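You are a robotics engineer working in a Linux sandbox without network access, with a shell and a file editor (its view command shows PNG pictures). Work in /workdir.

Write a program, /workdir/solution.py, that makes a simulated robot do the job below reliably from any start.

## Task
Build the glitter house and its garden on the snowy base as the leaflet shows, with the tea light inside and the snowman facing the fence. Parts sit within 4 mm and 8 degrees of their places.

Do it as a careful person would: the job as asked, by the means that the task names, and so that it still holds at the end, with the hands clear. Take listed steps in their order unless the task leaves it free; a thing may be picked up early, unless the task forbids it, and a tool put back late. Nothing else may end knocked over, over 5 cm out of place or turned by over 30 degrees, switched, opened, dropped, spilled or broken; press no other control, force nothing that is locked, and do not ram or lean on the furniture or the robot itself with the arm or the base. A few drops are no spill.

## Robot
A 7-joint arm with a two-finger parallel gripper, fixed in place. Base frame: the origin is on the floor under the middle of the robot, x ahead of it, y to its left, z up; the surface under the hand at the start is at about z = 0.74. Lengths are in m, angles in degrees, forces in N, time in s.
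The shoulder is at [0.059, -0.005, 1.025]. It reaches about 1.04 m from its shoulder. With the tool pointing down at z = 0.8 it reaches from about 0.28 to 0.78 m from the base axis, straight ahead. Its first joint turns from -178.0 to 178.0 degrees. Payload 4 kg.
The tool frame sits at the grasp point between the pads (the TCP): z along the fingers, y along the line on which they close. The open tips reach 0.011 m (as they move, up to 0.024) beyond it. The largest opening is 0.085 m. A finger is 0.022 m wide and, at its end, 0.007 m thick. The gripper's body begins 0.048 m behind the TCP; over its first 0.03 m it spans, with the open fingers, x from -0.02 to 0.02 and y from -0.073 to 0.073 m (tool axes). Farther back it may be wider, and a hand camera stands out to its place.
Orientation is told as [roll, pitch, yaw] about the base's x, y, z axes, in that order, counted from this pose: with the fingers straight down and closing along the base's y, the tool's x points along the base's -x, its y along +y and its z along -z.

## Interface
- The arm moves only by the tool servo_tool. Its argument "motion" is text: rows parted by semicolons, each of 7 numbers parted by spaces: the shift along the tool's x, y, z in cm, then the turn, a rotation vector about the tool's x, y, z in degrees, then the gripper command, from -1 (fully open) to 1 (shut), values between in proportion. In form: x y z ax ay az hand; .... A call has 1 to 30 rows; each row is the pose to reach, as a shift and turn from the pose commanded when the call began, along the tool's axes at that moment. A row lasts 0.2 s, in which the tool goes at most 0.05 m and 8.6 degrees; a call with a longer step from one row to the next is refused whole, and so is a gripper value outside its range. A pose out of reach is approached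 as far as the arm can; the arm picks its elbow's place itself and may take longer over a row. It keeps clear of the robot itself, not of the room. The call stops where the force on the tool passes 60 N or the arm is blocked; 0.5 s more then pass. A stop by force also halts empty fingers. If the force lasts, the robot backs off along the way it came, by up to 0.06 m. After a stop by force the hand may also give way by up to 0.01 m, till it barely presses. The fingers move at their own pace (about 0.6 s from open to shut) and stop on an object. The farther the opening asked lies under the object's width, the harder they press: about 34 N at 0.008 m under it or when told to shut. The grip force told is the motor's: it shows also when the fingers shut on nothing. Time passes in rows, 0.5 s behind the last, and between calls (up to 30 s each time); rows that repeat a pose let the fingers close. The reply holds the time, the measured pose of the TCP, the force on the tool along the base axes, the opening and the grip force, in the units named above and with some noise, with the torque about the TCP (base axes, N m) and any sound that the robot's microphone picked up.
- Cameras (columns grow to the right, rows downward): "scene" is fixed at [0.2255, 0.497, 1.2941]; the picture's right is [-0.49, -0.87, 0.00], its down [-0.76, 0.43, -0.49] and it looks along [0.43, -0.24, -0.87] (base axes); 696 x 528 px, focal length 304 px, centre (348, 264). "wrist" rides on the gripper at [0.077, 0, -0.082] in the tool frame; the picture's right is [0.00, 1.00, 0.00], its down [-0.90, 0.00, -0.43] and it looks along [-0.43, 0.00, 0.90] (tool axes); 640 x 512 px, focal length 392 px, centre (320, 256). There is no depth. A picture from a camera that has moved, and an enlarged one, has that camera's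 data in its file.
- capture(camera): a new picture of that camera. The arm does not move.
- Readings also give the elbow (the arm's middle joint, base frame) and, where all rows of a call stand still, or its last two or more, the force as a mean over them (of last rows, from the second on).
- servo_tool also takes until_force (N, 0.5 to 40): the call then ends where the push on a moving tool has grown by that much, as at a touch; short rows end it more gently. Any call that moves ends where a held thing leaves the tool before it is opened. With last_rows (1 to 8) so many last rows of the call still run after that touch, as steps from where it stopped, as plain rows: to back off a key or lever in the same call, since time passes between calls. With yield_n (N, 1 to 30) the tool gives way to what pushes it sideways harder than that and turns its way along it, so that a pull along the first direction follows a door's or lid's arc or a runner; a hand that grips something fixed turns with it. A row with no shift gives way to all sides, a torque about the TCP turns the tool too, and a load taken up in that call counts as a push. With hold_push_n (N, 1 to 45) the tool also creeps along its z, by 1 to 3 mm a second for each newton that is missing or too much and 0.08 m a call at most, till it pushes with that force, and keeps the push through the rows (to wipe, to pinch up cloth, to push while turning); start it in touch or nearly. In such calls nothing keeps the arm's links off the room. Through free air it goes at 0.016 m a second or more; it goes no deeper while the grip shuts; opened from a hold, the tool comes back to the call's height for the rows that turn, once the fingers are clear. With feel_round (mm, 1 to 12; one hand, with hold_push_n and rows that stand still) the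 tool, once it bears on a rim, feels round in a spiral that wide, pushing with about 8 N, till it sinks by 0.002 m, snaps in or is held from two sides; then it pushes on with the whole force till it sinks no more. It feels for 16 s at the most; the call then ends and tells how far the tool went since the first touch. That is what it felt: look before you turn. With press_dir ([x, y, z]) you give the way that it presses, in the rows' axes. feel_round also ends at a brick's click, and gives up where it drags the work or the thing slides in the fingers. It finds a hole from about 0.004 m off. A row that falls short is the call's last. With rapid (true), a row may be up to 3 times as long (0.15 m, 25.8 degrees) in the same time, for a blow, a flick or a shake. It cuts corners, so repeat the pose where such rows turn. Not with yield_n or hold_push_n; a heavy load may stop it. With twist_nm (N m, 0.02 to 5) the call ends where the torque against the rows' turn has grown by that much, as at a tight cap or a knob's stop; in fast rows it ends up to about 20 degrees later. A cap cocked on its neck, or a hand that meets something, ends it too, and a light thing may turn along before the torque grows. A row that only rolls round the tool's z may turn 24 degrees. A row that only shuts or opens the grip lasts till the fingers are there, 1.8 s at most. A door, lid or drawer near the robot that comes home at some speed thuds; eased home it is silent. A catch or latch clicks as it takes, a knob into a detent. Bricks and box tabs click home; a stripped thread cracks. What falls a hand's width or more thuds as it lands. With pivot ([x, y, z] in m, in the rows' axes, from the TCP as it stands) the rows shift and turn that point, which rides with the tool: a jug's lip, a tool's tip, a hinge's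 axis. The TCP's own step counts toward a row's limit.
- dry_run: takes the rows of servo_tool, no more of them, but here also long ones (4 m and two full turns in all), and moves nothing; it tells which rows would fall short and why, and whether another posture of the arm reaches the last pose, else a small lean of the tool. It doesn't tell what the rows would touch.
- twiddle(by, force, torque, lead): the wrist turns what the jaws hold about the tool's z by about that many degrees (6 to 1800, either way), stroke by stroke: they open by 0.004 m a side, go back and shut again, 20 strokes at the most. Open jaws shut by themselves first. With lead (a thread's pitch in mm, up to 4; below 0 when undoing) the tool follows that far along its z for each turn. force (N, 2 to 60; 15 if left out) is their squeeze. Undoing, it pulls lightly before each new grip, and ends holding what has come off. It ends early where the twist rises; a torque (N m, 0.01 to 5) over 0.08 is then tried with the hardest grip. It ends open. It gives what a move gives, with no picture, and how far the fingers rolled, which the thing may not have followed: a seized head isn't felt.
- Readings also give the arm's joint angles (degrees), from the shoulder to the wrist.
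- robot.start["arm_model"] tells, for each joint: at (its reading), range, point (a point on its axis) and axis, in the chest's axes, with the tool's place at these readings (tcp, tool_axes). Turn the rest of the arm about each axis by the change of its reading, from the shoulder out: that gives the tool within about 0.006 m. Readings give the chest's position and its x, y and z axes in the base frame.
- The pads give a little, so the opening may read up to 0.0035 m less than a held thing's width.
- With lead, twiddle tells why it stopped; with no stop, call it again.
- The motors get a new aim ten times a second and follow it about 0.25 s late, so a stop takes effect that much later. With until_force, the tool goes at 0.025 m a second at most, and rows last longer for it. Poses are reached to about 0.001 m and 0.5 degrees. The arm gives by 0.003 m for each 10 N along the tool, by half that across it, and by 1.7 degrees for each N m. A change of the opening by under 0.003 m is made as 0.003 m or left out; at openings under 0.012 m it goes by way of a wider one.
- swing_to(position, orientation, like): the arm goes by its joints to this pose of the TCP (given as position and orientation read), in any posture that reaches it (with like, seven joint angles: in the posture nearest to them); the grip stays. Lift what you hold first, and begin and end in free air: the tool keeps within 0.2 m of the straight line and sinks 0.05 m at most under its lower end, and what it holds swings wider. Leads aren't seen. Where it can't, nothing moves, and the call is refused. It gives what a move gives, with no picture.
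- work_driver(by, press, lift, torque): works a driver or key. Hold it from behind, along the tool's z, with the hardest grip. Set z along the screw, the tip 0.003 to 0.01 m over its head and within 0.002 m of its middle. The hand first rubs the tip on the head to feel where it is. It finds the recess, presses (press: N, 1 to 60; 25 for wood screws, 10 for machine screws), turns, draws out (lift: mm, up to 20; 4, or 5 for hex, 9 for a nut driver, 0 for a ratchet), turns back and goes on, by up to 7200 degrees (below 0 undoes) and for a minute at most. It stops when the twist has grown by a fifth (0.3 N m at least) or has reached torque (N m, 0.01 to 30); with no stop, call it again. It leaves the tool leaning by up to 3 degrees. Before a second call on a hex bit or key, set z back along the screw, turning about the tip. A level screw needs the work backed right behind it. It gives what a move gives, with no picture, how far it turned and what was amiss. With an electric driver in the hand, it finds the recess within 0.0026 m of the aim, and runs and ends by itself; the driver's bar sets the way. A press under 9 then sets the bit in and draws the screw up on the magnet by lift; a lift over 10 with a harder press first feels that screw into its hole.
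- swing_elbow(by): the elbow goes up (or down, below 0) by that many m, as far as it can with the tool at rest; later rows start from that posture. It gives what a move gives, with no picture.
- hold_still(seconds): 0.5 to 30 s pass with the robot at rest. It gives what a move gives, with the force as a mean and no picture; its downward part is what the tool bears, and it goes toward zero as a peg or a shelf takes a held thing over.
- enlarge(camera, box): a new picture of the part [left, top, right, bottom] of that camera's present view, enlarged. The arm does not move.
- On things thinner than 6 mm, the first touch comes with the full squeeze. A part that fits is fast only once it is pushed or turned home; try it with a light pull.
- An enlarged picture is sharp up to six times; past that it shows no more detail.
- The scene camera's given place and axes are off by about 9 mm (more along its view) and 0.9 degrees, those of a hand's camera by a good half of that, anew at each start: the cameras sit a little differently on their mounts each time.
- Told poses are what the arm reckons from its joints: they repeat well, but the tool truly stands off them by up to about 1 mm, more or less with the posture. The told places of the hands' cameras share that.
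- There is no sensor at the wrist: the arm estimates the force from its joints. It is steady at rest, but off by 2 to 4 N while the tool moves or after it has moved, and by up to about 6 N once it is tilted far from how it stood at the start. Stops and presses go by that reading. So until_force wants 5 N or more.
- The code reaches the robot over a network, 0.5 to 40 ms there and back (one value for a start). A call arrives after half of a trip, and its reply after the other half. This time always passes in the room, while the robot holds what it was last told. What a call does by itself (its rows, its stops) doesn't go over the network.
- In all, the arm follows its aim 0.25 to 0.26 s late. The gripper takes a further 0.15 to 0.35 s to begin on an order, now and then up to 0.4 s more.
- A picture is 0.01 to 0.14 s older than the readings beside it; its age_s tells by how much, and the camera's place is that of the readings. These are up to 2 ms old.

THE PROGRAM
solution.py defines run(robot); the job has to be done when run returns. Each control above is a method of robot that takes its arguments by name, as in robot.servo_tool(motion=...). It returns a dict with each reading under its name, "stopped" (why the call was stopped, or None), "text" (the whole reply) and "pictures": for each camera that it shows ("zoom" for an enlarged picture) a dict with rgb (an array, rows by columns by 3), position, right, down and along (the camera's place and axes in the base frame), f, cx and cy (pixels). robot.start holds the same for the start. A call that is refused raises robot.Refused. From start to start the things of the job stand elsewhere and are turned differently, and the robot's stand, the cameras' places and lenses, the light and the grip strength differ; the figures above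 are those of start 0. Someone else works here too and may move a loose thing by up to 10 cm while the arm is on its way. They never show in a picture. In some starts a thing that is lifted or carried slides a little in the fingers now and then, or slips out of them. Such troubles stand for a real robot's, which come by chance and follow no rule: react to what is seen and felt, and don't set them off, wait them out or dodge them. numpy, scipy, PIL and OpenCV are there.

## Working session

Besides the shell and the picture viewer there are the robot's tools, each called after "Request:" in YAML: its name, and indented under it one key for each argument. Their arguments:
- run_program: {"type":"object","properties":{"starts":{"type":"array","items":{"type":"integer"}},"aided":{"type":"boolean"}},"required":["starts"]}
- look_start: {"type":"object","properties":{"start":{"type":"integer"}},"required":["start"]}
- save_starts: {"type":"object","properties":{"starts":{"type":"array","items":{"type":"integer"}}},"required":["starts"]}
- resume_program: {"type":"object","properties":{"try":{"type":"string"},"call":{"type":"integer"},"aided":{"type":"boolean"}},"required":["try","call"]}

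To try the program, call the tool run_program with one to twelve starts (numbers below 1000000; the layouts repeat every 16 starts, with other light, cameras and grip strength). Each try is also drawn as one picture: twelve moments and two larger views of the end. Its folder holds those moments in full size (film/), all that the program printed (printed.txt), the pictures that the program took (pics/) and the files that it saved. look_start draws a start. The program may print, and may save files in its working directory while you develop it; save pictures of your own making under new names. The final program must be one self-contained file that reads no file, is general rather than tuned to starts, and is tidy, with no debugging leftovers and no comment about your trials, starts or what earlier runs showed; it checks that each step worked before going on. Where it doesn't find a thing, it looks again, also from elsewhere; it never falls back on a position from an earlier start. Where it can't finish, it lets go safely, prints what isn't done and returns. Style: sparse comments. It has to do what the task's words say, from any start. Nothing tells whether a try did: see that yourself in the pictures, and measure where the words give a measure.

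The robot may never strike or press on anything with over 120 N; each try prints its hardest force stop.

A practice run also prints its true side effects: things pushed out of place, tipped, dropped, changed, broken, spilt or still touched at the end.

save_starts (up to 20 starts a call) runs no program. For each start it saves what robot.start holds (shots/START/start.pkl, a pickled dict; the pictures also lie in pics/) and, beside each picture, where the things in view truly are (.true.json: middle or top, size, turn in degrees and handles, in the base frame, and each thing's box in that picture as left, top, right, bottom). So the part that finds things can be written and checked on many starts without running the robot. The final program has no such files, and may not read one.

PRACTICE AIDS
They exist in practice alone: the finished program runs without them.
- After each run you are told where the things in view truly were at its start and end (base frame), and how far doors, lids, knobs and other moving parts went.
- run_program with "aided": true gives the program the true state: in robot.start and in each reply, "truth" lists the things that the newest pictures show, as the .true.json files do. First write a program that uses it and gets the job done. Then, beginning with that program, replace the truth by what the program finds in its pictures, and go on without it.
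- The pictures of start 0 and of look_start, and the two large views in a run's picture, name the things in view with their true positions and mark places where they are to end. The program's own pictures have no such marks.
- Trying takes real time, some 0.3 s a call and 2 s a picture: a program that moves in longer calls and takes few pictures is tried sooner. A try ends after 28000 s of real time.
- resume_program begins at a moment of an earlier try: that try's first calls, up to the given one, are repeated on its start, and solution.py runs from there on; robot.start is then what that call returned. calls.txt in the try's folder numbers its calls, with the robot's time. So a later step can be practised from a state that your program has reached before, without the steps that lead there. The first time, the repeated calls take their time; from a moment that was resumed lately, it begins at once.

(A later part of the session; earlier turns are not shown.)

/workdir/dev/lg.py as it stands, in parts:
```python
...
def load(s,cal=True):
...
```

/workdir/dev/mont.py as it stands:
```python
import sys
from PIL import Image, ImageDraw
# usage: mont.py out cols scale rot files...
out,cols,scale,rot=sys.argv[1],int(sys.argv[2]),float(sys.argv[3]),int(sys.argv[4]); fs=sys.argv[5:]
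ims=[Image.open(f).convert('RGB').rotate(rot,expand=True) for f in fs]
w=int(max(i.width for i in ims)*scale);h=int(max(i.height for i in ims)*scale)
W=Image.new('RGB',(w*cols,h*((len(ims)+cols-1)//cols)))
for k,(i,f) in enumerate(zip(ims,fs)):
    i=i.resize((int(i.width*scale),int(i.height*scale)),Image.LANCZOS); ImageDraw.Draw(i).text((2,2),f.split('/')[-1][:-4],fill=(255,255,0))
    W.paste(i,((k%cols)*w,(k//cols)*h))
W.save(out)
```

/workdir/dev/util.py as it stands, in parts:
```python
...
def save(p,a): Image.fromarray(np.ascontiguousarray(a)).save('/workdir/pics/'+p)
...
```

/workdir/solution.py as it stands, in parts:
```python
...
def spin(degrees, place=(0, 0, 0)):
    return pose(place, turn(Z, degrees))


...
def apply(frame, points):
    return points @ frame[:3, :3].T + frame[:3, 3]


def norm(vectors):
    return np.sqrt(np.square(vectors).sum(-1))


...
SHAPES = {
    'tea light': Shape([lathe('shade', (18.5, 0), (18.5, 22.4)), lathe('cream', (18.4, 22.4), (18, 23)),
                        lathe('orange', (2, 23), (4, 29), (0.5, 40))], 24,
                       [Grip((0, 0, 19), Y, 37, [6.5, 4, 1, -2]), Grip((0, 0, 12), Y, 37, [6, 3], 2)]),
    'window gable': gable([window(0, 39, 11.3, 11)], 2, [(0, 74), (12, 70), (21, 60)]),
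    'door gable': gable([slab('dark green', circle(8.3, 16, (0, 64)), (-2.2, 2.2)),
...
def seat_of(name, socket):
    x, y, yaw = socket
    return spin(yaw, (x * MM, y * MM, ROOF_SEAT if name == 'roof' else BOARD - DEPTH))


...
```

```bash
cd /workdir && sed -n 331,608p src/g_job.py
```

```text
    def descend(self, tool):
        way = way_out(tool)
        self.settle(shifted(tool, way / way[2] * (self.arm.pose[2, 3] - tool[2, 3])))
        if self.feel(tool):
            raise Setback('the fingers met something on the way down')

    def pick(self, part, hold, least):
        arm = self.arm
        self.descend(part.pose @ hold.tool)
        if not self.bench.confirm(part, [self.look()], (2, 2, 0, 0, 0, 1), least):
            raise Setback('it is not between the fingers')
        tool = part.pose @ hold.tool
        self.settle(tool)
        if part.shape.panel and hold.grip.width > 5 * MM and abs(part.pose[2, 1]) > 0.75:
            tool = self.reach_under(tool, hold)
        if not self.close_on(part, hold):
            raise Setback('the fingers did not get hold of it')
        along = apply(inverse(arm.pose), tool[:3, 3]) * (1, 0, 1)
        part.holder, part.local = arm, pose(along) @ inverse(hold.tool)
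        self.load, self.hold = part, hold
        self.lift(max(self.bench.level + BOARD - part.cloud[:, 2].min(), 0) + 5 * MM)
        self.draw_out()

    def draw_out(self):
        """Draws the load sideways from under what overhangs it."""
        arm, relief = self.arm, self.bench.relief([self.load])
        hand, cloud = apply(arm.pose, hand_cloud(round(arm.opening / MM))), self.load.cloud
        if min(relief.rises(cloud)) < 0.01:
            return
        for by in np.insert(np.vstack([circle(radius * MM, 16) for radius in range(6, 60, 6)]), 2, 0, axis=1):
            if min(relief.rises(cloud + by)) < 0 and all(min(relief.rises(hand + s * by)) < 0 for s in (0.3, 0.6, 1)):
                self.feel(shifted(arm.pose, by + 2 * MM * unit(by)))
                return

    # ---- placing

    def measure_load(self, view, doubt):
        """Finds how far the part has slid down in the fingers and, in doubt, whether it has swung."""
        part, y = self.load, self.arm.pose[:3, 1]
        others, across = self.bench.things([part]), unit(np.cross(y, Z))
        pads = apply(self.arm.pose, apply(inverse(self.hold.tool), self.hold.grip.centre))
        about, start = pose(pads, np.c_[across, y, np.cross(across, y)]), part.pose
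        roll = 2 if part.name == 'snowman' else 0.4

        def trial(down, swung, play):
            part.put(shifted(about, -down * Z) @ pose(rot=turn(Y, swung)) @ inverse(about) @ start, self.arm)
            share = fit(part, [view], others, play, (7, 4, 3, 2, 1.5), about)
            return share * (share > 0.3 and not self.bench.buried(part)), part.pose

        if part.shape.panel and self.hold.grip.width < 5 * MM:  # edge-on, neither shows
            slides, doubt = [trial(0, 0, (0.3, 0.3, 0.3, roll, 0.4, roll))], False
        else:
            slides = [trial(down * MM, 0, (0.3 + doubt, 0.3, 3, roll, 0.4 + 2 * doubt, roll)) for down in (0, 8, 16)]
        swings = [trial(down * MM, swung, (1, 0.3, 3, roll, 4, roll))
                  for down in (0, 8) for swung in (0, -12, 12, -30, 30, -55, 55) if doubt]
        shares, frames = map(np.array, zip(*slides, *swings))
        areas = explained(part.shape, frames, view, others)
        tolls = np.r_[0, [1] * (len(slides) - 1), [3] * len(swings)] * (0.02 * abs(areas[0]) + 10)
        best = np.where(shares >= np.clip(shares[0], 0.3, 0.55), areas - tolls, -np.inf).argmax()
        part.put(frames[best] if shares[best] else start, self.arm)

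    def look_down(self, spot, doubt=False):
        """Measures the load; says whether the spot is still where it was."""
        view = self.look()
        self.measure_load(view, doubt)
        return spot.holder is None or self.recheck(spot.holder, view)

    def over(self, spot, height, aside=0, yaw=0):
        """The tool pose that has the load so high over a spot."""
        middle = apply(spot.pose, self.load.shape.middle * Z)
        return spin(yaw, middle + height * Z + aside) @ shifted(spot.pose, -middle) @ inverse(self.load.local)

    def bring(self, spots, doubt):
        """Carries the load to just over the best of the spots; returns that spot."""
        arm, part, bench, sure = self.arm, self.load, self.bench, False
        for _ in range(5):
            spot = self.planner.best_spot(inverse(part.local), self.hold, spots, bench.relief([part]))[1]
            if spot is None and gap(inverse(part.local), self.hold.tool)[1] > 8:
                raise Setback('it has swung in the fingers')
            spot = spot or spots[0]
            side = bench.base.pose[:3, :3] @ spot.side
            before = self.over(spot, DEPTH + 0.012, side)
            self.travel(before, over=spot.holder)
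            if self.look_down(spot, doubt) or sure:
                distance, degrees = gap(before, self.over(spot, DEPTH + 0.012, side))
                if distance > 0.012 or degrees > 8:
                    continue
                height = arm.pose[2, 3] - self.over(spot, 0)[2, 3]
                if height < DEPTH + 0.022:
                    return spot
                self.settle(self.over(spot, height, side))
                if self.feel(self.over(spot, DEPTH + 0.008, side)):
                    self.lift(0.008)
                if self.look_down(spot) or sure:
                    return spot
            before = spot.pose
            self.refind(spot.holder)
            sure = gap(before, spot.pose)[0] < 3 * MM
        raise Setback('its place does not stay put')

    def press_down(self, start, spot):
        """Lowers the load until it bears, however far it may have slid in the fingers."""
        lowest = min(self.over(spot, 0)[2, 3], (spot.pose @ self.hold.tool)[2, 3]) - MM
        self.feel(shifted(start, (lowest - start[2, 3]) * Z), 1.5 * MM, 6 if self.load.shape.soft else 8)

    def wiggle(self):
        """Presses the load lightly and moves it round a little, to free it from the rim of a socket."""
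        foot = self.load.pose[:3, 3]
        start, around = shifted(self.arm.pose, -foot), np.vstack([circle(1.4 * MM, 6)] * 2 + [(0, 0)])
        self.go([spin(2 * np.sin(k * np.pi / 2), foot + (*at, -1.5 * MM)) @ start for k, at in enumerate(around)])

    def feel_round(self):
        down = -Z @ self.arm.pose[:3, :3]
        self.go([self.arm.pose] * 2, hold_push_n=9, feel_round=3, press_dir=down.tolist())

    def sound(self, spot):
        """Touches a panel down beside its slot, to feel how far it has slid in the fingers."""
        relief = self.bench.relief([self.load])
        height = self.arm.pose[2, 3] - self.over(spot, 0)[2, 3]
        aside = min((spot.pose[:3, 1] * side * 7 * MM for side in (-1, 1)),
                    key=lambda by: relief.crowding(apply(self.over(spot, DEPTH + 2 * MM, by), self.points())))
        self.settle(self.over(spot, height, aside))
        if self.feel(self.over(spot, 0, aside), 1.5 * MM, 6):
            self.load.put(shifted(self.load.pose, (spot.pose[2, 3] + DEPTH - self.load.pose[2, 3]) * Z), self.arm)
        self.lift(0.012)

    def put_in(self, spots, doubt=False):
        """Takes the load to the best of the spots and works it in by feel; returns that spot."""
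        arm, part = self.arm, self.load
        for count, (along, yaw) in enumerate(SNOWMAN_TRIES if part.name == 'snowman' else TRIES):
            spot = self.bring(spots, doubt or count > 1)
            aside = unit(np.cross(arm.pose[:3, 1], Z)) * along * MM
            start = self.over(spot, DEPTH + 3 * MM, aside, yaw)
            self.settle(start)
            for remedy in (self.wiggle, self.feel_round, None):
                self.press_down(start, spot)
                in_place = self.look_down(spot)
                height = arm.pose[2, 3] - self.over(spot, 0)[2, 3]
                if height < 4.5 * MM:
                    return spot
                if remedy is None or spot.holder is None or height > DEPTH + (3 if in_place else -1) * MM:
                    break
                remedy()
                start = arm.pose
            self.lift(DEPTH + 5 * MM)
            if part.shape.panel and spot.holder is not None and in_place:
                self.sound(spot)
        raise Setback('it does not go in')

    def let_go(self, spot=None):
        part, self.load = self.load, None
        part.put(part.pose)
        self.arm.fingers(self.hold.opening - 3 * MM)
        if spot is not None:
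            part.put(spot.pose, spot.holder)
        self.withdraw()
        if spot is None:
            self.bench.lost.add(part)

    def check(self, part):
        """Looks from two sides at how a part has come to sit."""
        bench, views = self.bench, [self.look()]
        winding = self.arm.winding(self.arm.pose)
        views.append(self.look_at(part.middle, winding + (60 if winding < -180 else -60), 0.19, 0))
        if not (self.recheck_base(views) or self.recheck_base(views[-1:])):
            self.refind(bench.base)
            views = self.look_round(part.middle, 0.19)
        seen = bench.confirm(part, views, (1.5, 1.5, 4, 3, 3, 3), 0.3)
        bench.lodge(part)
        if not (seen and bench.seated(part)):
            bench.lost.add(part)

    def move(self, part, shunned=(), aside=False):
        """Takes a part to its seat, or to where it can be gripped better, or aside."""
        self.untwist()
        choice = self.approach(part, shunned, aside)
        if choice is not None:
            (hold, spots, least), fallen = choice, part.tilt > 10
            self.pick(part, hold, least)
            self.let_go(self.put_in(spots, doubt=fallen))
            if self.bench.seated(part):
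                self.check(part)

    def put_down(self):
        """Frees the hand after a setback: the load is stood up somewhere, or else laid down as it is held."""
        arm, part = self.arm, self.load
        if part is None:
            return arm.fingers(max(arm.opening + 8 * MM, arm.asked))
        relief = self.bench.relief([part])
        stands = [spot for spot in self.planner.stands(part, relief) if spot not in self.bench.seats[part]]
        stand = self.planner.best_spot(inverse(part.local), self.hold, stands, relief)[1]
        if stand is not None:
            with suppress(*self.failures):
                self.let_go(self.put_in([stand]))
        if self.load is None:
            return None
        for place, _ in self.planner.clearings(part, relief, 1):
            self.travel(shifted(arm.pose, place - part.middle))
        self.feel(shifted(arm.pose, (self.bench.level - part.cloud[:, 2].min() - 2 * MM) * Z), 3 * MM, 6)
        return self.let_go()

    def nudge(self, panel, tool):
        """Sets a leaning panel upright by nearly closing the fingers round its top."""
        arm = self.arm
        arm.asked = 26 * MM
        self.travel(panel.pose @ tool, way_out(panel.pose @ tool), over=panel.holder)
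        if self.recheck(panel.holder, self.look()):
            self.descend(panel.pose @ tool)
            arm.fingers(5 * MM)
            arm.fingers(16 * MM)
            self.withdraw()

    def straighten(self):
        """Makes sure that the gables stand upright, ready for the roof."""
        gables = [part for part in self.bench.parts if part.name.endswith('gable')]
        for _ in range(3):
            views = self.look_round(np.mean([gable.middle for gable in gables], axis=0), 0.22)
            leaning = self.recheck_base(views) and [gable for gable in gables if self.bench.lean(gable, views) > 2.5]
            if not leaning:
                return
            for gable in leaning:
                tool = self.planner.straddle(gable)
                if tool is not None:
                    self.nudge(gable, tool)

    def inspect(self):
        """Looks the work over; a part that is amiss is looked for, so that it can be set right."""
        bench = self.bench
        self.arm.asked = WIDEST
        views = self.look_round(bench.base.middle, 0.28)
        if not self.recheck_base(views):
            self.refind(bench.base)
        for part in bench.amiss(views):
            self.search(part)

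    def undone(self):
        return [part for part in self.bench.parts if not self.bench.seated(part)]

    def build(self):
        self.survey()
        shunned, tries = defaultdict(list), Counter()
        while self.undone():
            part = self.undone()[0]
            tries[part] += 1
            if tries[part] > 8:
                raise Setback(f'the {part.name} could not be put in place')
            try:
                if part.name == 'roof' and tries[part] == 1:
                    self.straighten()
                self.move(part, shunned[part])
                if not self.undone() or tries[part] > 1 and self.bench.seated(part):
                    self.inspect()
            except self.failures as failure:
                print(f'{part.name}: {failure}')
                shunned[part].append(self.tried)
                with suppress(*self.failures):
                    self.put_down()

    def stand_back(self):
        if self.load is not None:
            self.let_go()
        self.withdraw()
        self.travel(shifted(self.arm.pose, 0.06 * Z))


def run(robot):
    builder = Builder(robot)
    try:
        builder.build()
    except Exception as failure:
        print(f'Stopped: {failure}')
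    if builder.bench is None:
        print('Nothing is built.')
        return
    with suppress(*builder.failures):
        builder.stand_back()
    undone = [part.name for part in builder.undone()]
    print('Not in place: ' + ', '.join(undone) if undone else 'The house and its garden are built.')
```

```bash
cd /workdir && cat runs/038_start333/pics/324_wrist.json; echo; cat > dev/cam_near.py <<'E'
import sys,json,glob,numpy as np
sys.path.insert(0,'/workdir')
import solution as S
bases={322:(473,419,140),323:(518,397,-43),324:(436,405,-47),325:(479,467,-44),326:(489,464,-31),327:(435,453,-30),328:(309,339,37),329:(584,162,-2),330:(333,512,-43),332:(350,396,133),333:(418,423,-47),335:(561,478,-38)}
for st,(x,y,t) in bases.items():
    d=glob.glob(f'runs/03[78]_start{st}')[0]
    base=S.spin(t,(x*1e-3,y*1e-3,0.74))
    roof=base@S.seat_of('roof',(-25,28,0))
    pts=S.apply(roof,S.SHAPES['roof'].cloud)
    rows=[]
    fs=sorted(glob.glob(d+'/pics/*_wrist.json'))
    for f in fs[len(fs)*4//10:]:
        j=json.load(open(f)); p=np.array(j['position'])
        rows.append((S.norm(pts-p).min()*1000,f.split('/')[-1][:3],round((p[2]-0.74)*1000,1)))
    rows.sort()
    print(st,[(round(a,1),b,c) for a,b,c in rows[:6]])
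E
python3 dev/cam_near.py; python3 dev/mont.py pics/s333_c.png 3 1 0 runs/038_start333/pics/{317,321,324,328,331,334}_wrist.png
```

```text
{"position": [0.4243, 0.4589, 0.8784], "right": [0.9693, 0.2297, -0.0881], "down": [0.2451, -0.8706, 0.4266], "along": [0.0212, -0.4351, -0.9001], "f": 392.2, "cx": 320.0, "cy": 256.0, "age_s": 0.029}
322 [(np.float64(37.7), '385', np.float64(127.4)), (np.float64(39.4), '381', np.float64(136.2)), (np.float64(42.1), '377', np.float64(144.4)), (np.float64(52.0), '388', np.float64(160.1)), (np.float64(52.5), '356', np.float64(162.2)), (np.float64(57.1), '314', np.float64(120.5))]
323 [(np.float64(7.0), '366', np.float64(130.7)), (np.float64(19.1), '259', np.float64(140.4)), (np.float64(26.1), '362', np.float64(150.0)), (np.float64(37.5), '254', np.float64(160.4)), (np.float64(37.6), '444', np.float64(127.0)), (np.float64(40.3), '313', np.float64(151.7))]
324 [(np.float64(39.2), '245', np.float64(133.5)), (np.float64(40.4), '377', np.float64(128.8)), (np.float64(43.0), '270', np.float64(154.2)), (np.float64(45.1), '374', np.float64(146.0)), (np.float64(47.7), '241', np.float64(151.2)), (np.float64(55.0), '380', np.float64(160.8))]
325 [(np.float64(38.4), '246', np.float64(147.8)), (np.float64(39.8), '373', np.float64(128.0)), (np.float64(43.6), '272', np.float64(153.9)), (np.float64(44.9), '369', np.float64(145.3)), (np.float64(52.2), '242', np.float64(165.9)), (np.float64(52.7), '376', np.float64(159.7))]
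326 [(np.float64(20.4), '215', np.float64(141.6)), (np.float64(35.9), '243', np.float64(147.8)), (np.float64(39.4), '211', np.float64(162.1)), (np.float64(41.7), '374', np.float64(128.3)), (np.float64(47.9), '370', np.float64(146.4)), (np.float64(51.1), '239', np.float64(167.7))]
327 [(np.float64(40.0), '374', np.float64(127.1)), (np.float64(43.0), '267', np.float64(153.3)), (np.float64(44.6), '371', np.float64(145.3)), (np.float64(54.5), '377', np.float64(161.0)), (np.float64(57.4), '263', np.float64(172.2)), (np.float64(65.7), '401', np.float64(136.6))]
328 [(np.float64(21.2), '220', np.float64(142.8)), (np.float64(39.3), '217', np.float64(162.4)), (np.float64(52.4), '357', np.float64(162.5)), (np.float64(65.8), '223', np.float64(189.1)), (np.float64(67.8), '353', np.float64(181.5)), (np.float64(82.4), '360', np.float64(197.9))]
329 [(np.float64(21.0), '228', np.float64(142.4)), (np.float64(38.9), '225', np.float64(162.0)), (np.float64(39.6), '385', np.float64(130.2)), (np.float64(42.6), '282', np.float64(152.1)), (np.float64(43.0), '382', np.float64(143.8)), (np.float64(52.4), '359', np.float64(162.6))]
330 [(np.float64(36.9), '403', np.float64(127.5)), (np.float64(39.0), '273', np.float64(146.5)), (np.float64(41.3), '298', np.float64(151.6)), (np.float64(42.3), '400', np.float64(146.4)), (np.float64(44.7), '261', np.float64(140.8)), (np.float64(51.2), '406', np.float64(159.6))]
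332 [(np.float64(36.8), '255', np.float64(146.0)), (np.float64(43.5), '279', np.float64(152.2)), (np.float64(51.2), '251', np.float64(165.6)), (np.float64(58.1), '275', np.float64(171.9)), (np.float64(65.4), '413', np.float64(135.1)), (np.float64(74.9), '409', np.float64(152.8))]
333 [(np.float64(4.9), '331', np.float64(128.8)), (np.float64(6.8), '472', np.float64(130.6)), (np.float64(13.7), '328', np.float64(137.7)), (np.float64(14.5), '324', np.float64(138.4)), (np.float64(15.9), '468', np.float64(139.8)), (np.float64(22.8), '321', np.float64(146.7))]
335 [(np.float64(39.5), '382', np.float64(128.1)), (np.float64(44.8), '379', np.float64(147.1)), (np.float64(52.9), '385', np.float64(160.3)), (np.float64(72.8), '254', np.float64(133.7)), (np.float64(76.7), '290', np.float64(119.3)), (np.float64(78.3), '280', np.float64(173.9))]
```

View /workdir/pics/s333_c.png

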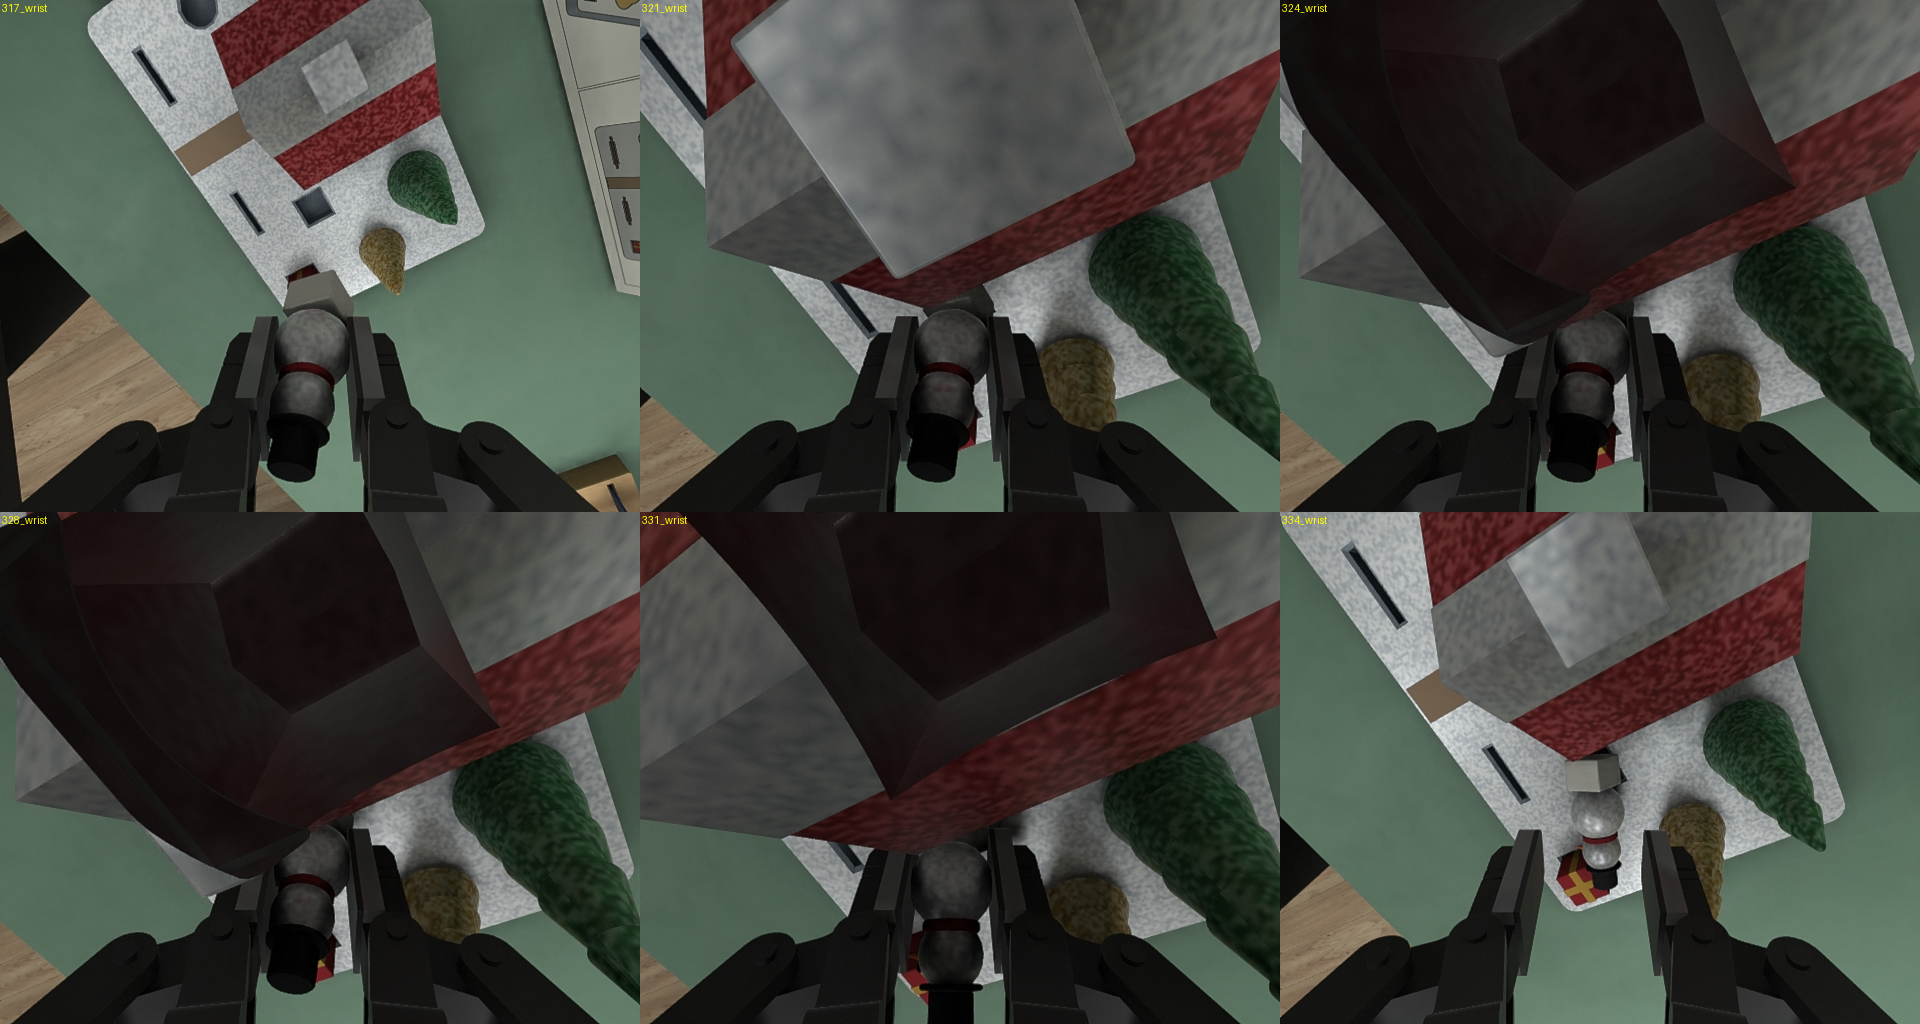

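```bash
cd /workdir && cat src/c_eyes.py | sed -n 55,181p; cat dev/util.py | head -60
```

```text
        self.place(self.camera.mount)
        self.free = np.ones(self.rgb.shape[:2], np.float32)
        self.free = self.without(self.hand)

    def without(self, things, margin=0):
        """The mask of the pixels that neither the hand nor these things cover."""
        free = self.free.copy()
        for thing in things:
            for piece in thing.shape.pieces:
                corners = apply(thing.pose, piece.corners)
                corners = corners[(corners - self.eye) @ self.frame[:3, 2] > 0.01]
                if len(corners) > 2:
                    cv2.fillConvexPoly(free, cv2.convexHull(self.project(corners).round().astype(np.int32)), 0)
        return cv2.erode(free, np.ones((2 * margin + 1,) * 2))

    def project(self, points):
        x, y, z = self.frame[:3, :3].T @ (points - self.eye).reshape(-1, 3).T
        scale = self.f / np.maximum(z, 1e-3)
        return np.c_[x * scale + self.centre[0], y * scale + self.centre[1]].reshape(*points.shape[:-1], 2)

    def rays(self, pixels):
        return unit(np.c_[(pixels - self.centre) / self.f, np.ones(len(pixels))]) @ self.frame[:3, :3].T

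    def on_level(self, pixels, z):
        rays = self.rays(pixels)
        return self.eye + rays * (z - self.eye[2]) / np.minimum(rays[:, 2:], -1e-6)

    def whiteness(self):
        rgb = self.rgb * self.camera.gain
        return np.minimum(rgb[..., 2], 1.05 * rgb[..., 0])


def sample(image, pixels):
    """The image at the given pixels; 0 outside it."""
    flat = pixels.reshape(-1, 2).astype(np.float32)
    rows = np.resize(flat, (len(flat) // 2048 + 1, 2048, 2)) if len(flat) > 2048 else np.r_[flat, flat[:0]][None]
    values = cv2.remap(image, rows, None, cv2.INTER_LINEAR) if len(flat) else image[:1, :0]
    return values.reshape(-1, *image.shape[2:])[:len(flat)].reshape(pixels.shape[:-1] + image.shape[2:])


# ---------------------------------------------------------------- the base

def spot_base(view, level, around, half):
    """Likely poses of the base in a picture, best first, each with its likeness."""
    cell, size = 2.5 * MM, 61
    places = grid(around, half, cell)
    side = round(len(places) ** 0.5)
    pixels = view.project(np.c_[places, np.full(len(places), level + BOARD)])
    plan, seen = (sample(image, pixels).reshape(side, side) for image in (view.whiteness(), view.free))
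    plan = np.log(np.where(seen > 0.99, plan, np.median(plan[seen > 0.99])) + 20)
    flat = np.c_[grid((0, 0), size * cell, cell), np.zeros((2 * size + 1) ** 2)]
    best, yaws = np.zeros(plan.shape), np.zeros(plan.shape)
    snow = np.zeros((2 * size + 1,) * 2, np.float32)
    snow.flat[:] = (abs(flat[:, 0]) < 0.112) & (abs(flat[:, 1]) < 0.076)
    inside = cv2.dilate(snow, np.ones((11, 11)))
    for _, outline in base_marks():
        cv2.fillConvexPoly(snow, (16 * (outline * MM / cell + size)).astype(np.int32), 0.2, cv2.LINE_8, 4)
    snow = cv2.GaussianBlur(snow, None, 1)
    plan = cv2.copyMakeBorder(plan, size, size, size, size, cv2.BORDER_CONSTANT, value=float(np.median(plan)))
    for yaw in range(0, 360, 5):
        warp = cv2.getRotationMatrix2D((size, size), -yaw, 1)
        pattern, mask = (cv2.warpAffine(image, warp, snow.shape) for image in (snow, inside))
        pattern = (pattern - np.average(pattern, weights=mask)) * mask
        mean, square = (cv2.matchTemplate(image, mask / mask.sum(), cv2.TM_CCORR) for image in (plan, plan ** 2))
        match = cv2.matchTemplate(plan, pattern, cv2.TM_CCORR)
        match /= np.sqrt((square - mean ** 2 + 0.01) * (pattern ** 2).sum() * mask.sum())
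        best, yaws = np.maximum(best, match), np.where(match > best, yaw, yaws)
    peaks = np.flatnonzero(best == ndimage.maximum_filter(best, 41))
    return [(spin(yaws.flat[k], (*places[k], level)), best.flat[k]) for k in peaks[np.argsort(-best.flat[peaks])[:3]]]


def snow_borders(view, frame, reach, others):
    """Where the snow ends, near each of the base's edge points; also which of them are in sight."""
    points, normals = apply(frame, BASE_EDGES[0]), BASE_EDGES[1] @ frame[:3, :3].T
    out, aside = np.linspace(-reach, reach, 41), np.linspace(-1.3 * MM, 1.3 * MM, 5)
    pixels = view.project(points[:, None, None] + out[:, None, None] * normals[:, None, None]
                          + aside[:, None] * np.cross(normals, Z)[:, None, None])
    in_sight = sample(view.without(others, 2), pixels).min((1, 2)) > 0.99
    profile = sample(view.whiteness(), pixels).mean(2)
    level = np.percentile(profile[:, :16], 60, axis=1) + 1e-3
    white = np.clip((profile / level[:, None] - 0.62) / 0.36, 0, 1)
    last = np.cumsum(white - 0.5, 1).argmax(1)
    found = in_sight & (last > 2) & (last < 38)
    if found.any():
        found &= level > 0.5 * np.median(level[found])
    before, after = (white[np.arange(len(last)), np.minimum(last + k, 40)] for k in (0, 1))
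    offset = out[last] + np.clip((before - 0.5) / np.maximum(before - after, 1e-3), 0, 1) * reach / 20
    return view.project(points + offset[:, None] * normals), found, in_sight


def fit_base(views, frame, reaches, others=(), calibrate=False):
    """Fits the base's pose, and the hand camera's mount if asked; returns it with the share of edges that agree."""
    camera, start = views[0].camera, frame
    rim = (abs(BASE_EDGES[0][:, :2]) > (0.11, 0.0755)).any(1)
    play = np.array([10 * MM, 10 * MM, 3] + [MM, 4 * MM, 4 * MM, 10 * MM, 0.5, 0.5, 0.5] * calibrate)
    x = np.zeros(len(play))
    if calibrate:
        start = shifted(frame, (TABLE_GUESS - frame[2, 3]) * Z)
        x[3:] = np.r_[frame[2, 3] - TABLE_GUESS, camera.mount[:3, 3], rotvec(camera.mount[:3, :3])] / play[3:]

    def unpack(x):
        x = x * play
        moved = start @ spin(x[2], (x[0], x[1], x[3] if calibrate else 0))
        return moved, pose(x[4:7], turn(x[7:], 1)) if calibrate else camera.mount

    def misses(x):
        moved, mount = unpack(x)
        out = []
        for view, (pixels, found, _) in zip(views, borders):
            view.place(mount)
            places = apply(inverse(moved), view.on_level(pixels[found], moved[2, 3] + BOARD))
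            out.append(((places - BASE_EDGES[0][found]) * BASE_EDGES[1][found]).sum(1) / MM)
        return np.concatenate(out)

    for reach in reaches:
        borders = [snow_borders(view, frame, reach * MM, others) for view in views]
        for _, found, _ in borders:
            found &= rim | (reach <= 5)
        for widen in (4, 2, 1, 1, 1):
            miss = misses(x)
            slopes = np.transpose([100 * (misses(x + 0.01 * e) - miss) for e in np.eye(len(x))])
            weights = 1 / (1 + (miss / (widen * reach / 10)) ** 2)
            x -= np.linalg.solve(slopes.T * weights @ slopes + np.eye(len(x)), slopes.T * weights @ miss + x)
        frame, camera.mount = unpack(x)
        miss = misses(x)
    pixel = np.mean([norm(view.eye - frame[:3, 3]) / view.f / MM for view in views])
    return frame, (abs(miss) < 0.3 + 0.7 * pixel).sum() / max(sum(in_sight.sum() for _, _, in_sight in borders), 25)
import numpy as np, cv2, json, glob, pickle
from PIL import Image
from scipy.spatial.transform import Rotation as Rot
def load(p):
    p=p[:-4] if p.endswith('.png') else p
    c=json.load(open(p+'.json'))
    for k in ('position','right','down','along'): c[k]=np.array(c[k])
    c['rgb']=np.array(Image.open(p+'.png').convert('RGB')); return c
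def proj(c,P):
    d=np.asarray(P,float)-c['position']; z=d@c['along']
    return np.stack([c['cx']+c['f']*(d@c['right'])/z, c['cy']+c['f']*(d@c['down'])/z],-1)
def Rz(a): return Rot.from_euler('z',a,degrees=True).as_matrix()
def save(p,a): Image.fromarray(np.ascontiguousarray(a)).save('/workdir/pics/'+p)
def rect(c,o,ex,ey,xr,yr,res):
    xs=np.arange(xr[0],xr[1],res)+res/2; ys=np.arange(yr[1],yr[0],-res)-res/2
    X,Y=np.meshgrid(xs,ys); P=o+X[...,None]*ex+Y[...,None]*ey
    uv=(proj(c,P)-0.5).astype(np.float32)
    return cv2.remap(c['rgb'],uv[...,0],uv[...,1],cv2.INTER_CUBIC)
def grid(im,xr,yr,res,step=0.01):
    im=im.copy(); o=im.copy()
    for k in range(int(np.ceil(xr[0]/step)),int(xr[1]/step)+1):
        u=int(round((k*step-xr[0])/res)); cv2.line(o,(u,0),(u,im.shape[0]),(255,0,0),1); cv2.putText(im,str(int(round(k*step*1000))),(u+1,10),0,0.35,(255,255,0))
    for k in range(int(np.ceil(yr[0]/step)),int(yr[1]/step)+1):
        v=int(round((yr[1]-k*step)/res)); cv2.line(o,(0,v),(im.shape[1],v),(255,0,0),1); cv2.putText(im,str(int(round(k*step*1000))),(0,v-1),0,0.35,(255,255,0))
    return cv2.addWeighted(im,0.75,o,0.25,0)
```

```bash
cd /workdir && cat src/d_match.py; python3 - <<'E'
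from PIL import Image, ImageDraw
import glob
fs=sorted(glob.glob('runs/037_start323/pics/*_wrist.png'))
def sheet(lo,hi,out):
    sel=[f for f in fs if lo<=int(f.split('/')[-1][:3])<=hi]
    W,H=320,256;cols=6
    rows=(len(sel)+cols-1)//cols
    im=Image.new('RGB',(cols*W,rows*H))
    for k,f in enumerate(sel):
        p=Image.open(f).convert('RGB').resize((W,H))
        ImageDraw.Draw(p).text((4,4),f.split('/')[-1][:3],fill=(255,0,0))
        im.paste(p,((k%cols)*W,(k//cols)*H))
    im.save(out);print(len(sel))
sheet(335,420,'pics/s323_a.png')
E
```

```text
# ---------------------------------------------------------------- matching models to pictures

TABLE_RGB = np.array([80, 110, 85], np.float32)
# Log of red over green, of blue over green and of brightness, with the table at TABLE_RGB; then the spreads.
TINTS = {
    'table': (-.30, -.24, 4.45, .025, .025, .35), 'snow': (-.125, -.105, 4.9, .03, .03, .35),
    'hole': (-.19, -.02, 4.2, .03, .03, .4), 'path': (.06, -.29, 4.65, .03, .03, .3),
    'paper': (-.095, -.16, 4.8, .02, .02, .35), 'cream': (-.07, -.22, 5.0, .03, .03, .25),
    'shade': (-.16, -.28, 4.3, .05, .04, .35), 'grey': (-.15, -.17, 4.3, .035, .04, .3),
    'black': (-.12, -.07, 3.2, .06, .07, .35), 'pink': (.18, -.15, 4.38, .07, .06, .35),
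    'red': (.85, -.05, 3.9, .18, .08, .45), 'orange': (.24, -.88, 4.35, .08, .15, .3),
    'carrot': (.42, -.55, 4.15, .15, .18, .35), 'yellow': (.08, -.82, 4.3, .07, .2, .3),
    'gold': (.01, -.58, 4.35, .04, .08, .25), 'wood': (.07, -.42, 4.3, .05, .045, .4),
    'brown': (.35, -.57, 3.45, .08, .09, .4), 'trunk': (.02, -.48, 3.45, .09, .07, .35),
    'green': (-.63, -.49, 3.95, .08, .06, .3), 'dark green': (-.58, -.44, 3.45, .1, .07, .3),
    'blue': (-.41, .15, 4.3, .07, .06, .3)}
PALE = ('snow', 'paper', 'cream', 'shade', 'grey')


def tint(rgb, gain):
    """The three logs as in TINTS, and how far the pixel is blown out."""
    logs = np.log(rgb * gain + 6) @ np.float32([[1, 0, 1 / 3], [-1, -1, 1 / 3], [0, 1, 1 / 3]])
    blown = np.clip((rgb[..., 1] - 245) / 8, 0, 1) * np.clip((rgb[..., 0] + rgb[..., 2] - 450) / 30, 0, 1)
    return np.concatenate([logs, blown[..., None]], -1)


def likeness(tints, colour, slack=1.0):
    """How well tints match a colour, or each row of them its own colour."""
    names = np.reshape(colour, (-1, 1) if np.ndim(colour) else ())
    values = np.float32([TINTS[name] for name in names.flat]).reshape(*names.shape, 6)
    off = np.square((tints[..., :3] - values[..., :3]) / values[..., 3:]) @ np.full(3, 1 / 9 / slack ** 2, np.float32)
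    return np.maximum(1 / (1 + off ** 2), tints[..., 3] * np.isin(names, PALE))


def colour_at(view, colour, pixels):
    return likeness(sample(view.tints, pixels), colour)


def balance(views):
    """Sets the camera's gains by the green of the table."""
    rgb = np.vstack([cv2.blur(view.rgb, (5, 5))[::4, ::4].reshape(-1, 3) for view in views])
    green = (rgb[:, 1] > 1.1 * rgb[:, 0]) & (rgb[:, 1] > 1.03 * rgb[:, 2]) & (rgb[:, 1] > 40)
    if green.any():
        views[0].camera.gain = TABLE_RGB / np.median(rgb[green], axis=0)


def outline(view, thing, others):
    """Visible border points of a thing's pieces: places on it, outward normals in the picture, colours."""
    points, normals, colours = [np.zeros((0, 3))], [np.zeros((0, 2))], []
    for piece in thing.shape.pieces:
        corners = apply(thing.pose, piece.corners)
        if ((corners - view.eye) @ view.frame[:3, 2]).min() < 0.02:
            continue
        pixels = view.project(corners)
        ring = cv2.convexHull(pixels.astype(np.float32), returnPoints=False)[:, 0]
        sides = pixels[np.roll(ring, -1)] - pixels[ring]
        ends = np.cumsum(norm(sides))
        at = np.arange(1, ends[-1], max(2.5, ends[-1] / 300))
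        k = np.searchsorted(ends, at)
        back = ((ends[k] - at) / norm(sides[k]))[:, None]
        points.append(piece.corners[ring[k]] * back + piece.corners[np.roll(ring, -1)[k]] * (1 - back))
        normals.append(unit(sides[k, ::-1] * (1, -1)))
        colours += [piece.colour] * len(at)
    points, normals, colours = np.vstack(points), np.vstack(normals), np.array(colours, 'U12')
    places = apply(thing.pose, points)
    pixels = view.project(places)
    keep = (abs(pixels - view.centre) < view.centre - 5).all(1)
    points, normals, colours, places, pixels = (a[keep] for a in (points, normals, colours, places, pixels))
    scene = [thing] + [other for other in others if other is not thing] + view.hand
    _, owner, inside = cast(view.eye, view.rays(pixels - 1.5 * normals), scene)
    depth, _, outside = cast(view.eye, view.rays(pixels + 1.5 * normals), scene)
    distance = norm(places - view.eye)
    clear = cast(view.eye, view.rays(pixels), scene)[0] > distance - 1.5 * MM
    keep = clear & (owner == 0) & (inside == colours) & (outside != colours) & (depth > distance - 4 * MM)
    return points[keep], normals[keep], colours[keep]


def find_borders(view, pixels, normals, colours, reach):
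    """How far along each normal the given colour really ends, and how sure that is."""
    steps = np.arange(-reach - 4, reach + 5)
    aside = np.array([-1, 0, 1])[:, None] * normals[:, None, None, ::-1] * (1, -1)
    line = sample(view.rgb, pixels[:, None, None] + steps[:, None, None] * normals[:, None, None] + aside)
    line = line.mean(2)
    pairs = (line[:, 1:] + line[:, :-1]) / 2
    inner, outer = pairs[:, 1:-6], pairs[:, 6:-1]
    within, beyond = tint(inner, view.camera.gain), tint(outer, view.camera.gain)
    contrast = norm((within - beyond)[..., :3] / (0.12, 0.12, 0.45))
    sure = likeness(within, colours, 1.3) * (1 - 0.7 * likeness(beyond, colours)) * contrast ** 2 / (1 + contrast ** 2)
    best = (sure * (1 + 0.05 * contrast) * (1 - 0.4 * (steps[4:-4] / reach) ** 2)).argmax(1)
    rows = np.arange(len(best))
    way = inner[rows, best] - outer[rows, best]
    weighed = way - 0.7 * way.mean(1, keepdims=True)
    near = line[rows[:, None], best[:, None] + np.arange(2, 7)] - outer[rows, best, None]
    share = np.clip((near * weighed[:, None]).sum(2) / ((way * weighed).sum(1, keepdims=True) + 1e-6), 0, 1)
    return steps[best + 4] + share.sum(1) - 2.5, sure[rows, best]


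def fit(thing, views, others, play, reaches, about=None):
    """Moves the thing onto its borders in the pictures; returns the share of them that agree.

    `play` is how far it may be off along and about the axes of `about`, in mm and degrees.
    """
    start, about = thing.pose, pose(thing.middle) if about is None else about
    play, x = np.r_[play, 0.5], np.zeros(7)

    def placed(x):
        return about @ pose(x[:3] * play[:3] * MM, turn(x[3:6] * play[3:6], 1)) @ inverse(about) @ start

    for reach in reaches:
        slopes, misses, weights, scales = [], [], [], []
        for view in views:
            points, normals, colours = outline(view, thing, others)
            if len(points) < 8:
                continue
            pixel = np.median(norm(apply(thing.pose, points) - view.eye)) / view.f / MM
            pixels = view.project(apply(thing.pose, points))
            offsets, sure = find_borders(view, pixels, normals, colours, int(max(reach / pixel, 3)))
            moved = [view.project(apply(placed(x + 0.01 * e), points)) for e in np.eye(7)[:6]]
            slopes.append(np.c_[(100 * (moved - pixels) * normals).sum(2).T, np.full(len(sure), play[6])])
            misses.append(offsets - x[6] * play[6])
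            weights.append(sure * 25 / (len(sure) + 50) / (0.4 ** 2 + (0.25 / pixel) ** 2))
            scales.append(np.c_[np.full(len(sure), max(reach / pixel / 3, 0.8)), sure, np.full(len(sure), pixel)])
        if not slopes:
            return 0.0
        slopes, misses, weights = np.vstack(slopes), np.hstack(misses), np.hstack(weights)
        (scale, sure, pixel), change = np.vstack(scales).T, np.zeros(7)
        for widen in (3, 2, 1, 1, 1):
            w = weights / (1 + ((misses - slopes @ change) / (widen * scale)) ** 2)
            change = np.linalg.solve(slopes.T * w @ slopes + np.eye(7), slopes.T * w @ misses - x)
        x += change
        thing.put(placed(x), thing.holder)
    return np.sum((sure > 0.25) & (abs(misses - slopes @ change) < 0.9 + 0.4 / pixel)) / (len(sure) + 6)


def showing(thing, views, others):
    """How much of the thing's surface has the colours it should, and how much should be visible."""
    scene, shape, total, count = [other for other in others if other is not thing], thing.shape, 0, 0
    places, normals = apply(thing.pose, shape.skin), shape.normals @ thing.pose[:3, :3].T
    for view in views:
        pixels, rays = view.project(places), unit(places - view.eye)
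        facing = -(rays * normals).sum(1) * (abs(pixels - view.centre) < view.centre).all(1)
        front = np.flatnonzero(facing > 0.1)
        depth = cast(view.eye, rays[front], [thing] + scene + view.hand)[0]
        front = front[depth > norm(places[front] - view.eye) - 0.5 * MM]
        for colour in set(shape.colours[front]):
            some = front[shape.colours[front] == colour]
            total += facing[some] @ colour_at(view, colour, pixels[some, None] + circle(1, 4)).max(1)
        count += facing[front].sum()
    return total, count


def agreement(thing, views, others):
    total, count = showing(thing, views, others)
    return total / (count + 3)


def explained(shape, frames, view, others):
    """For each pose of a shape, the area of the picture that has its colours rather than those behind it."""
    corners = view.project(np.vstack([apply(frame, shape.corners) for frame in frames]))
    (left, top), (right, bottom) = np.maximum(corners.min(0), 0), np.minimum(corners.max(0), 2 * view.centre)
    pixels = np.mgrid[left:max(right, left + 1):2, top:max(bottom, top + 1):2].reshape(2, -1).T
    rays, tints = view.rays(pixels), sample(view.tints, pixels)

    def seen(things):
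        depth, _, colours = cast(view.eye, rays, things)
        return depth, sum(likeness(tints, colour) * (colours == colour) for colour in set(colours))

    nearest, behind = seen(others + view.hand)
    toll = 0.15 * np.clip((tints[:, 2] - 3.6) / 0.4, 0, 1) + 0.4 * behind
    return np.array([(alike * (1 - behind) - (1 - alike) * toll)[depth < nearest].sum()
                     for depth, alike in (seen([Thing('', shape, frame)]) for frame in frames)])


def scatter(shape, colour, count):
    """Indices of surface points of one colour, each as far as can be from those before it."""
    indices = np.flatnonzero(shape.colours == colour)
    points = np.c_[shape.skin, shape.normals * shape.radius / 4][indices]
    chosen, distance = [], np.full(len(points), np.inf)
    for _ in range(int(count * (len(points) / len(shape.skin)) ** 0.5) + 1):
        chosen.append(distance.argmax())
        distance = np.minimum(distance, norm(points - points[chosen[-1]]))
    return indices[chosen]


def hunt(shape, views, masks, places, attitudes, peaks, turns):
    """The likeliest poses of a shape: so many `turns` of the `attitudes` at each of so many `peaks` of `places`.

    Each view has a mask of where to look and, for some colours, one of where a board looks much the same.
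    """
    colours = np.unique(shape.colours)
    chosen = [scatter(shape, colour, 70) for colour in colours]
    maps, nearby = [], np.zeros((len(places), 2))
    for view, (mask, boards) in zip(views, masks):
        size = shape.radius * view.f / max(view.eye[2] - places[0, 2], 0.1) / 2
        wide, narrow = (int(1.8 * size) | 1,) * 2, (int(size) | 1,) * 2
        tints, mask = view.tints[::2, ::2], np.ascontiguousarray(mask[::2, ::2])
        bare, images = 0.05 + 0.3 * likeness(tints, 'table'), []
        for colour in colours:
            image, dull = likeness(tints, colour), boards[colour][::2, ::2] if colour in boards else 0
            usual = np.maximum(cv2.blur(image * mask, wide) / (cv2.blur(mask, wide) + 0.01), dull)
            weight = mask * (1 - 0.85 * dull)
            images.append(np.dstack([(image - 0.8 * usual - bare) * weight, weight]))
        maps.append([cv2.blur(image, (2, 2)) for image in images])
        pixels = view.project(places + apply(attitudes[0], shape.middle)) / 2
        nearby += sample(cv2.blur(np.max(images, axis=0, initial=0), narrow), pixels)

    def scores(attitude, places, thin=1):
        total = np.zeros((len(places), 2))
        for view, images in zip(views, maps):
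            middles = places + apply(attitude, shape.middle)
            near = np.flatnonzero((abs(view.project(middles) - view.centre) < view.centre + 3e3 * shape.radius).all(1))
            rays = unit(middles[near] - view.eye) @ attitude[:3, :3]
            for some, image in zip(chosen, images):
                some = some[:len(some) // thin + 1]
                facing = np.maximum(-rays @ shape.normals[some].T, 0)
                pixels = view.project(places[near, None] + apply(attitude, shape.skin[some])) / 2 + 0.5
                total[near] += thin * (facing[:, None] @ sample(image, pixels))[:, 0]
        return total[:, 0] / (total[:, 1] + 12 + (shape.radius / 0.03) ** 3)

    count = np.clip(len(places) // 3, 1500, 3_000_000 // len(attitudes))
    places = places[np.argsort(-nearby[:, 0] / (nearby[:, 1] + 0.3))[:count]]
    rough = np.max([scores(attitude, places, 3) for attitude in attitudes[::3]], axis=0)
    rots, found = np.array(attitudes)[:, :3, :3], []
    while len(found) < peaks * turns and rough.max() > -np.inf:
        distance = norm(places - places[rough.argmax()])
        rough[distance < np.clip(0.6 * shape.radius, 0.015, 0.03)] = -np.inf
        close = places[np.argsort(distance)[:45]]
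        table = np.array([scores(attitude, close) for attitude in attitudes])
        for _ in range(turns):
            k, at = np.unravel_index(table.argmax(), table.shape)
            found.append((table[k, at], shifted(attitudes[k], close[at])))
            table[(rots * rots[k]).sum((1, 2)) > 1 + 2 * np.cos(np.radians(35))] = -np.inf
    return [frame for score, frame in sorted(found, key=lambda pair: -pair[0])[:peaks * turns // 2] if score > 0]


def resting(shape, rests):
    """A shape on a level top in all turns of these rests, with its middle over the origin."""
    folds = shape.folds if rests is UPRIGHT else 1
    rots = [turn(Z, yaw) @ rest for rest in rests for yaw in np.arange(0, 360 / folds, 15 if shape.radius < 0.1 else 4)]
    return [pose((*-(rot @ shape.middle)[:2], -(shape.corners @ rot[2]).min()), rot) for rot in rots]


def cocked(seat):
    """Poses of a part that leans in the mouth of its socket."""
    mouth = apply(seat, DEPTH * Z)
    return [pose(mouth, turn((*axis, 0), tilt)) @ shifted(seat, 6 * MM * Z - mouth)
            for axis in circle(1, 8) for tilt in (15, 30)]


def tumbled(shape):
    """A shape in any attitude, with its middle at the origin."""
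    spread = 80 if shape.folds < 24 else 200
    tilts = np.degrees(np.arccos(np.linspace(1, -1, spread)))
    rots = [turn(Z, 137.5 * k) @ turn(X, tilt) @ turn(Z, yaw - 137.5 * k)
            for k, tilt in enumerate(tilts) for yaw in np.arange(0, 360 / shape.folds, 22.5)]
    return [pose(-rot @ shape.middle, rot) for rot in rots]
24
```

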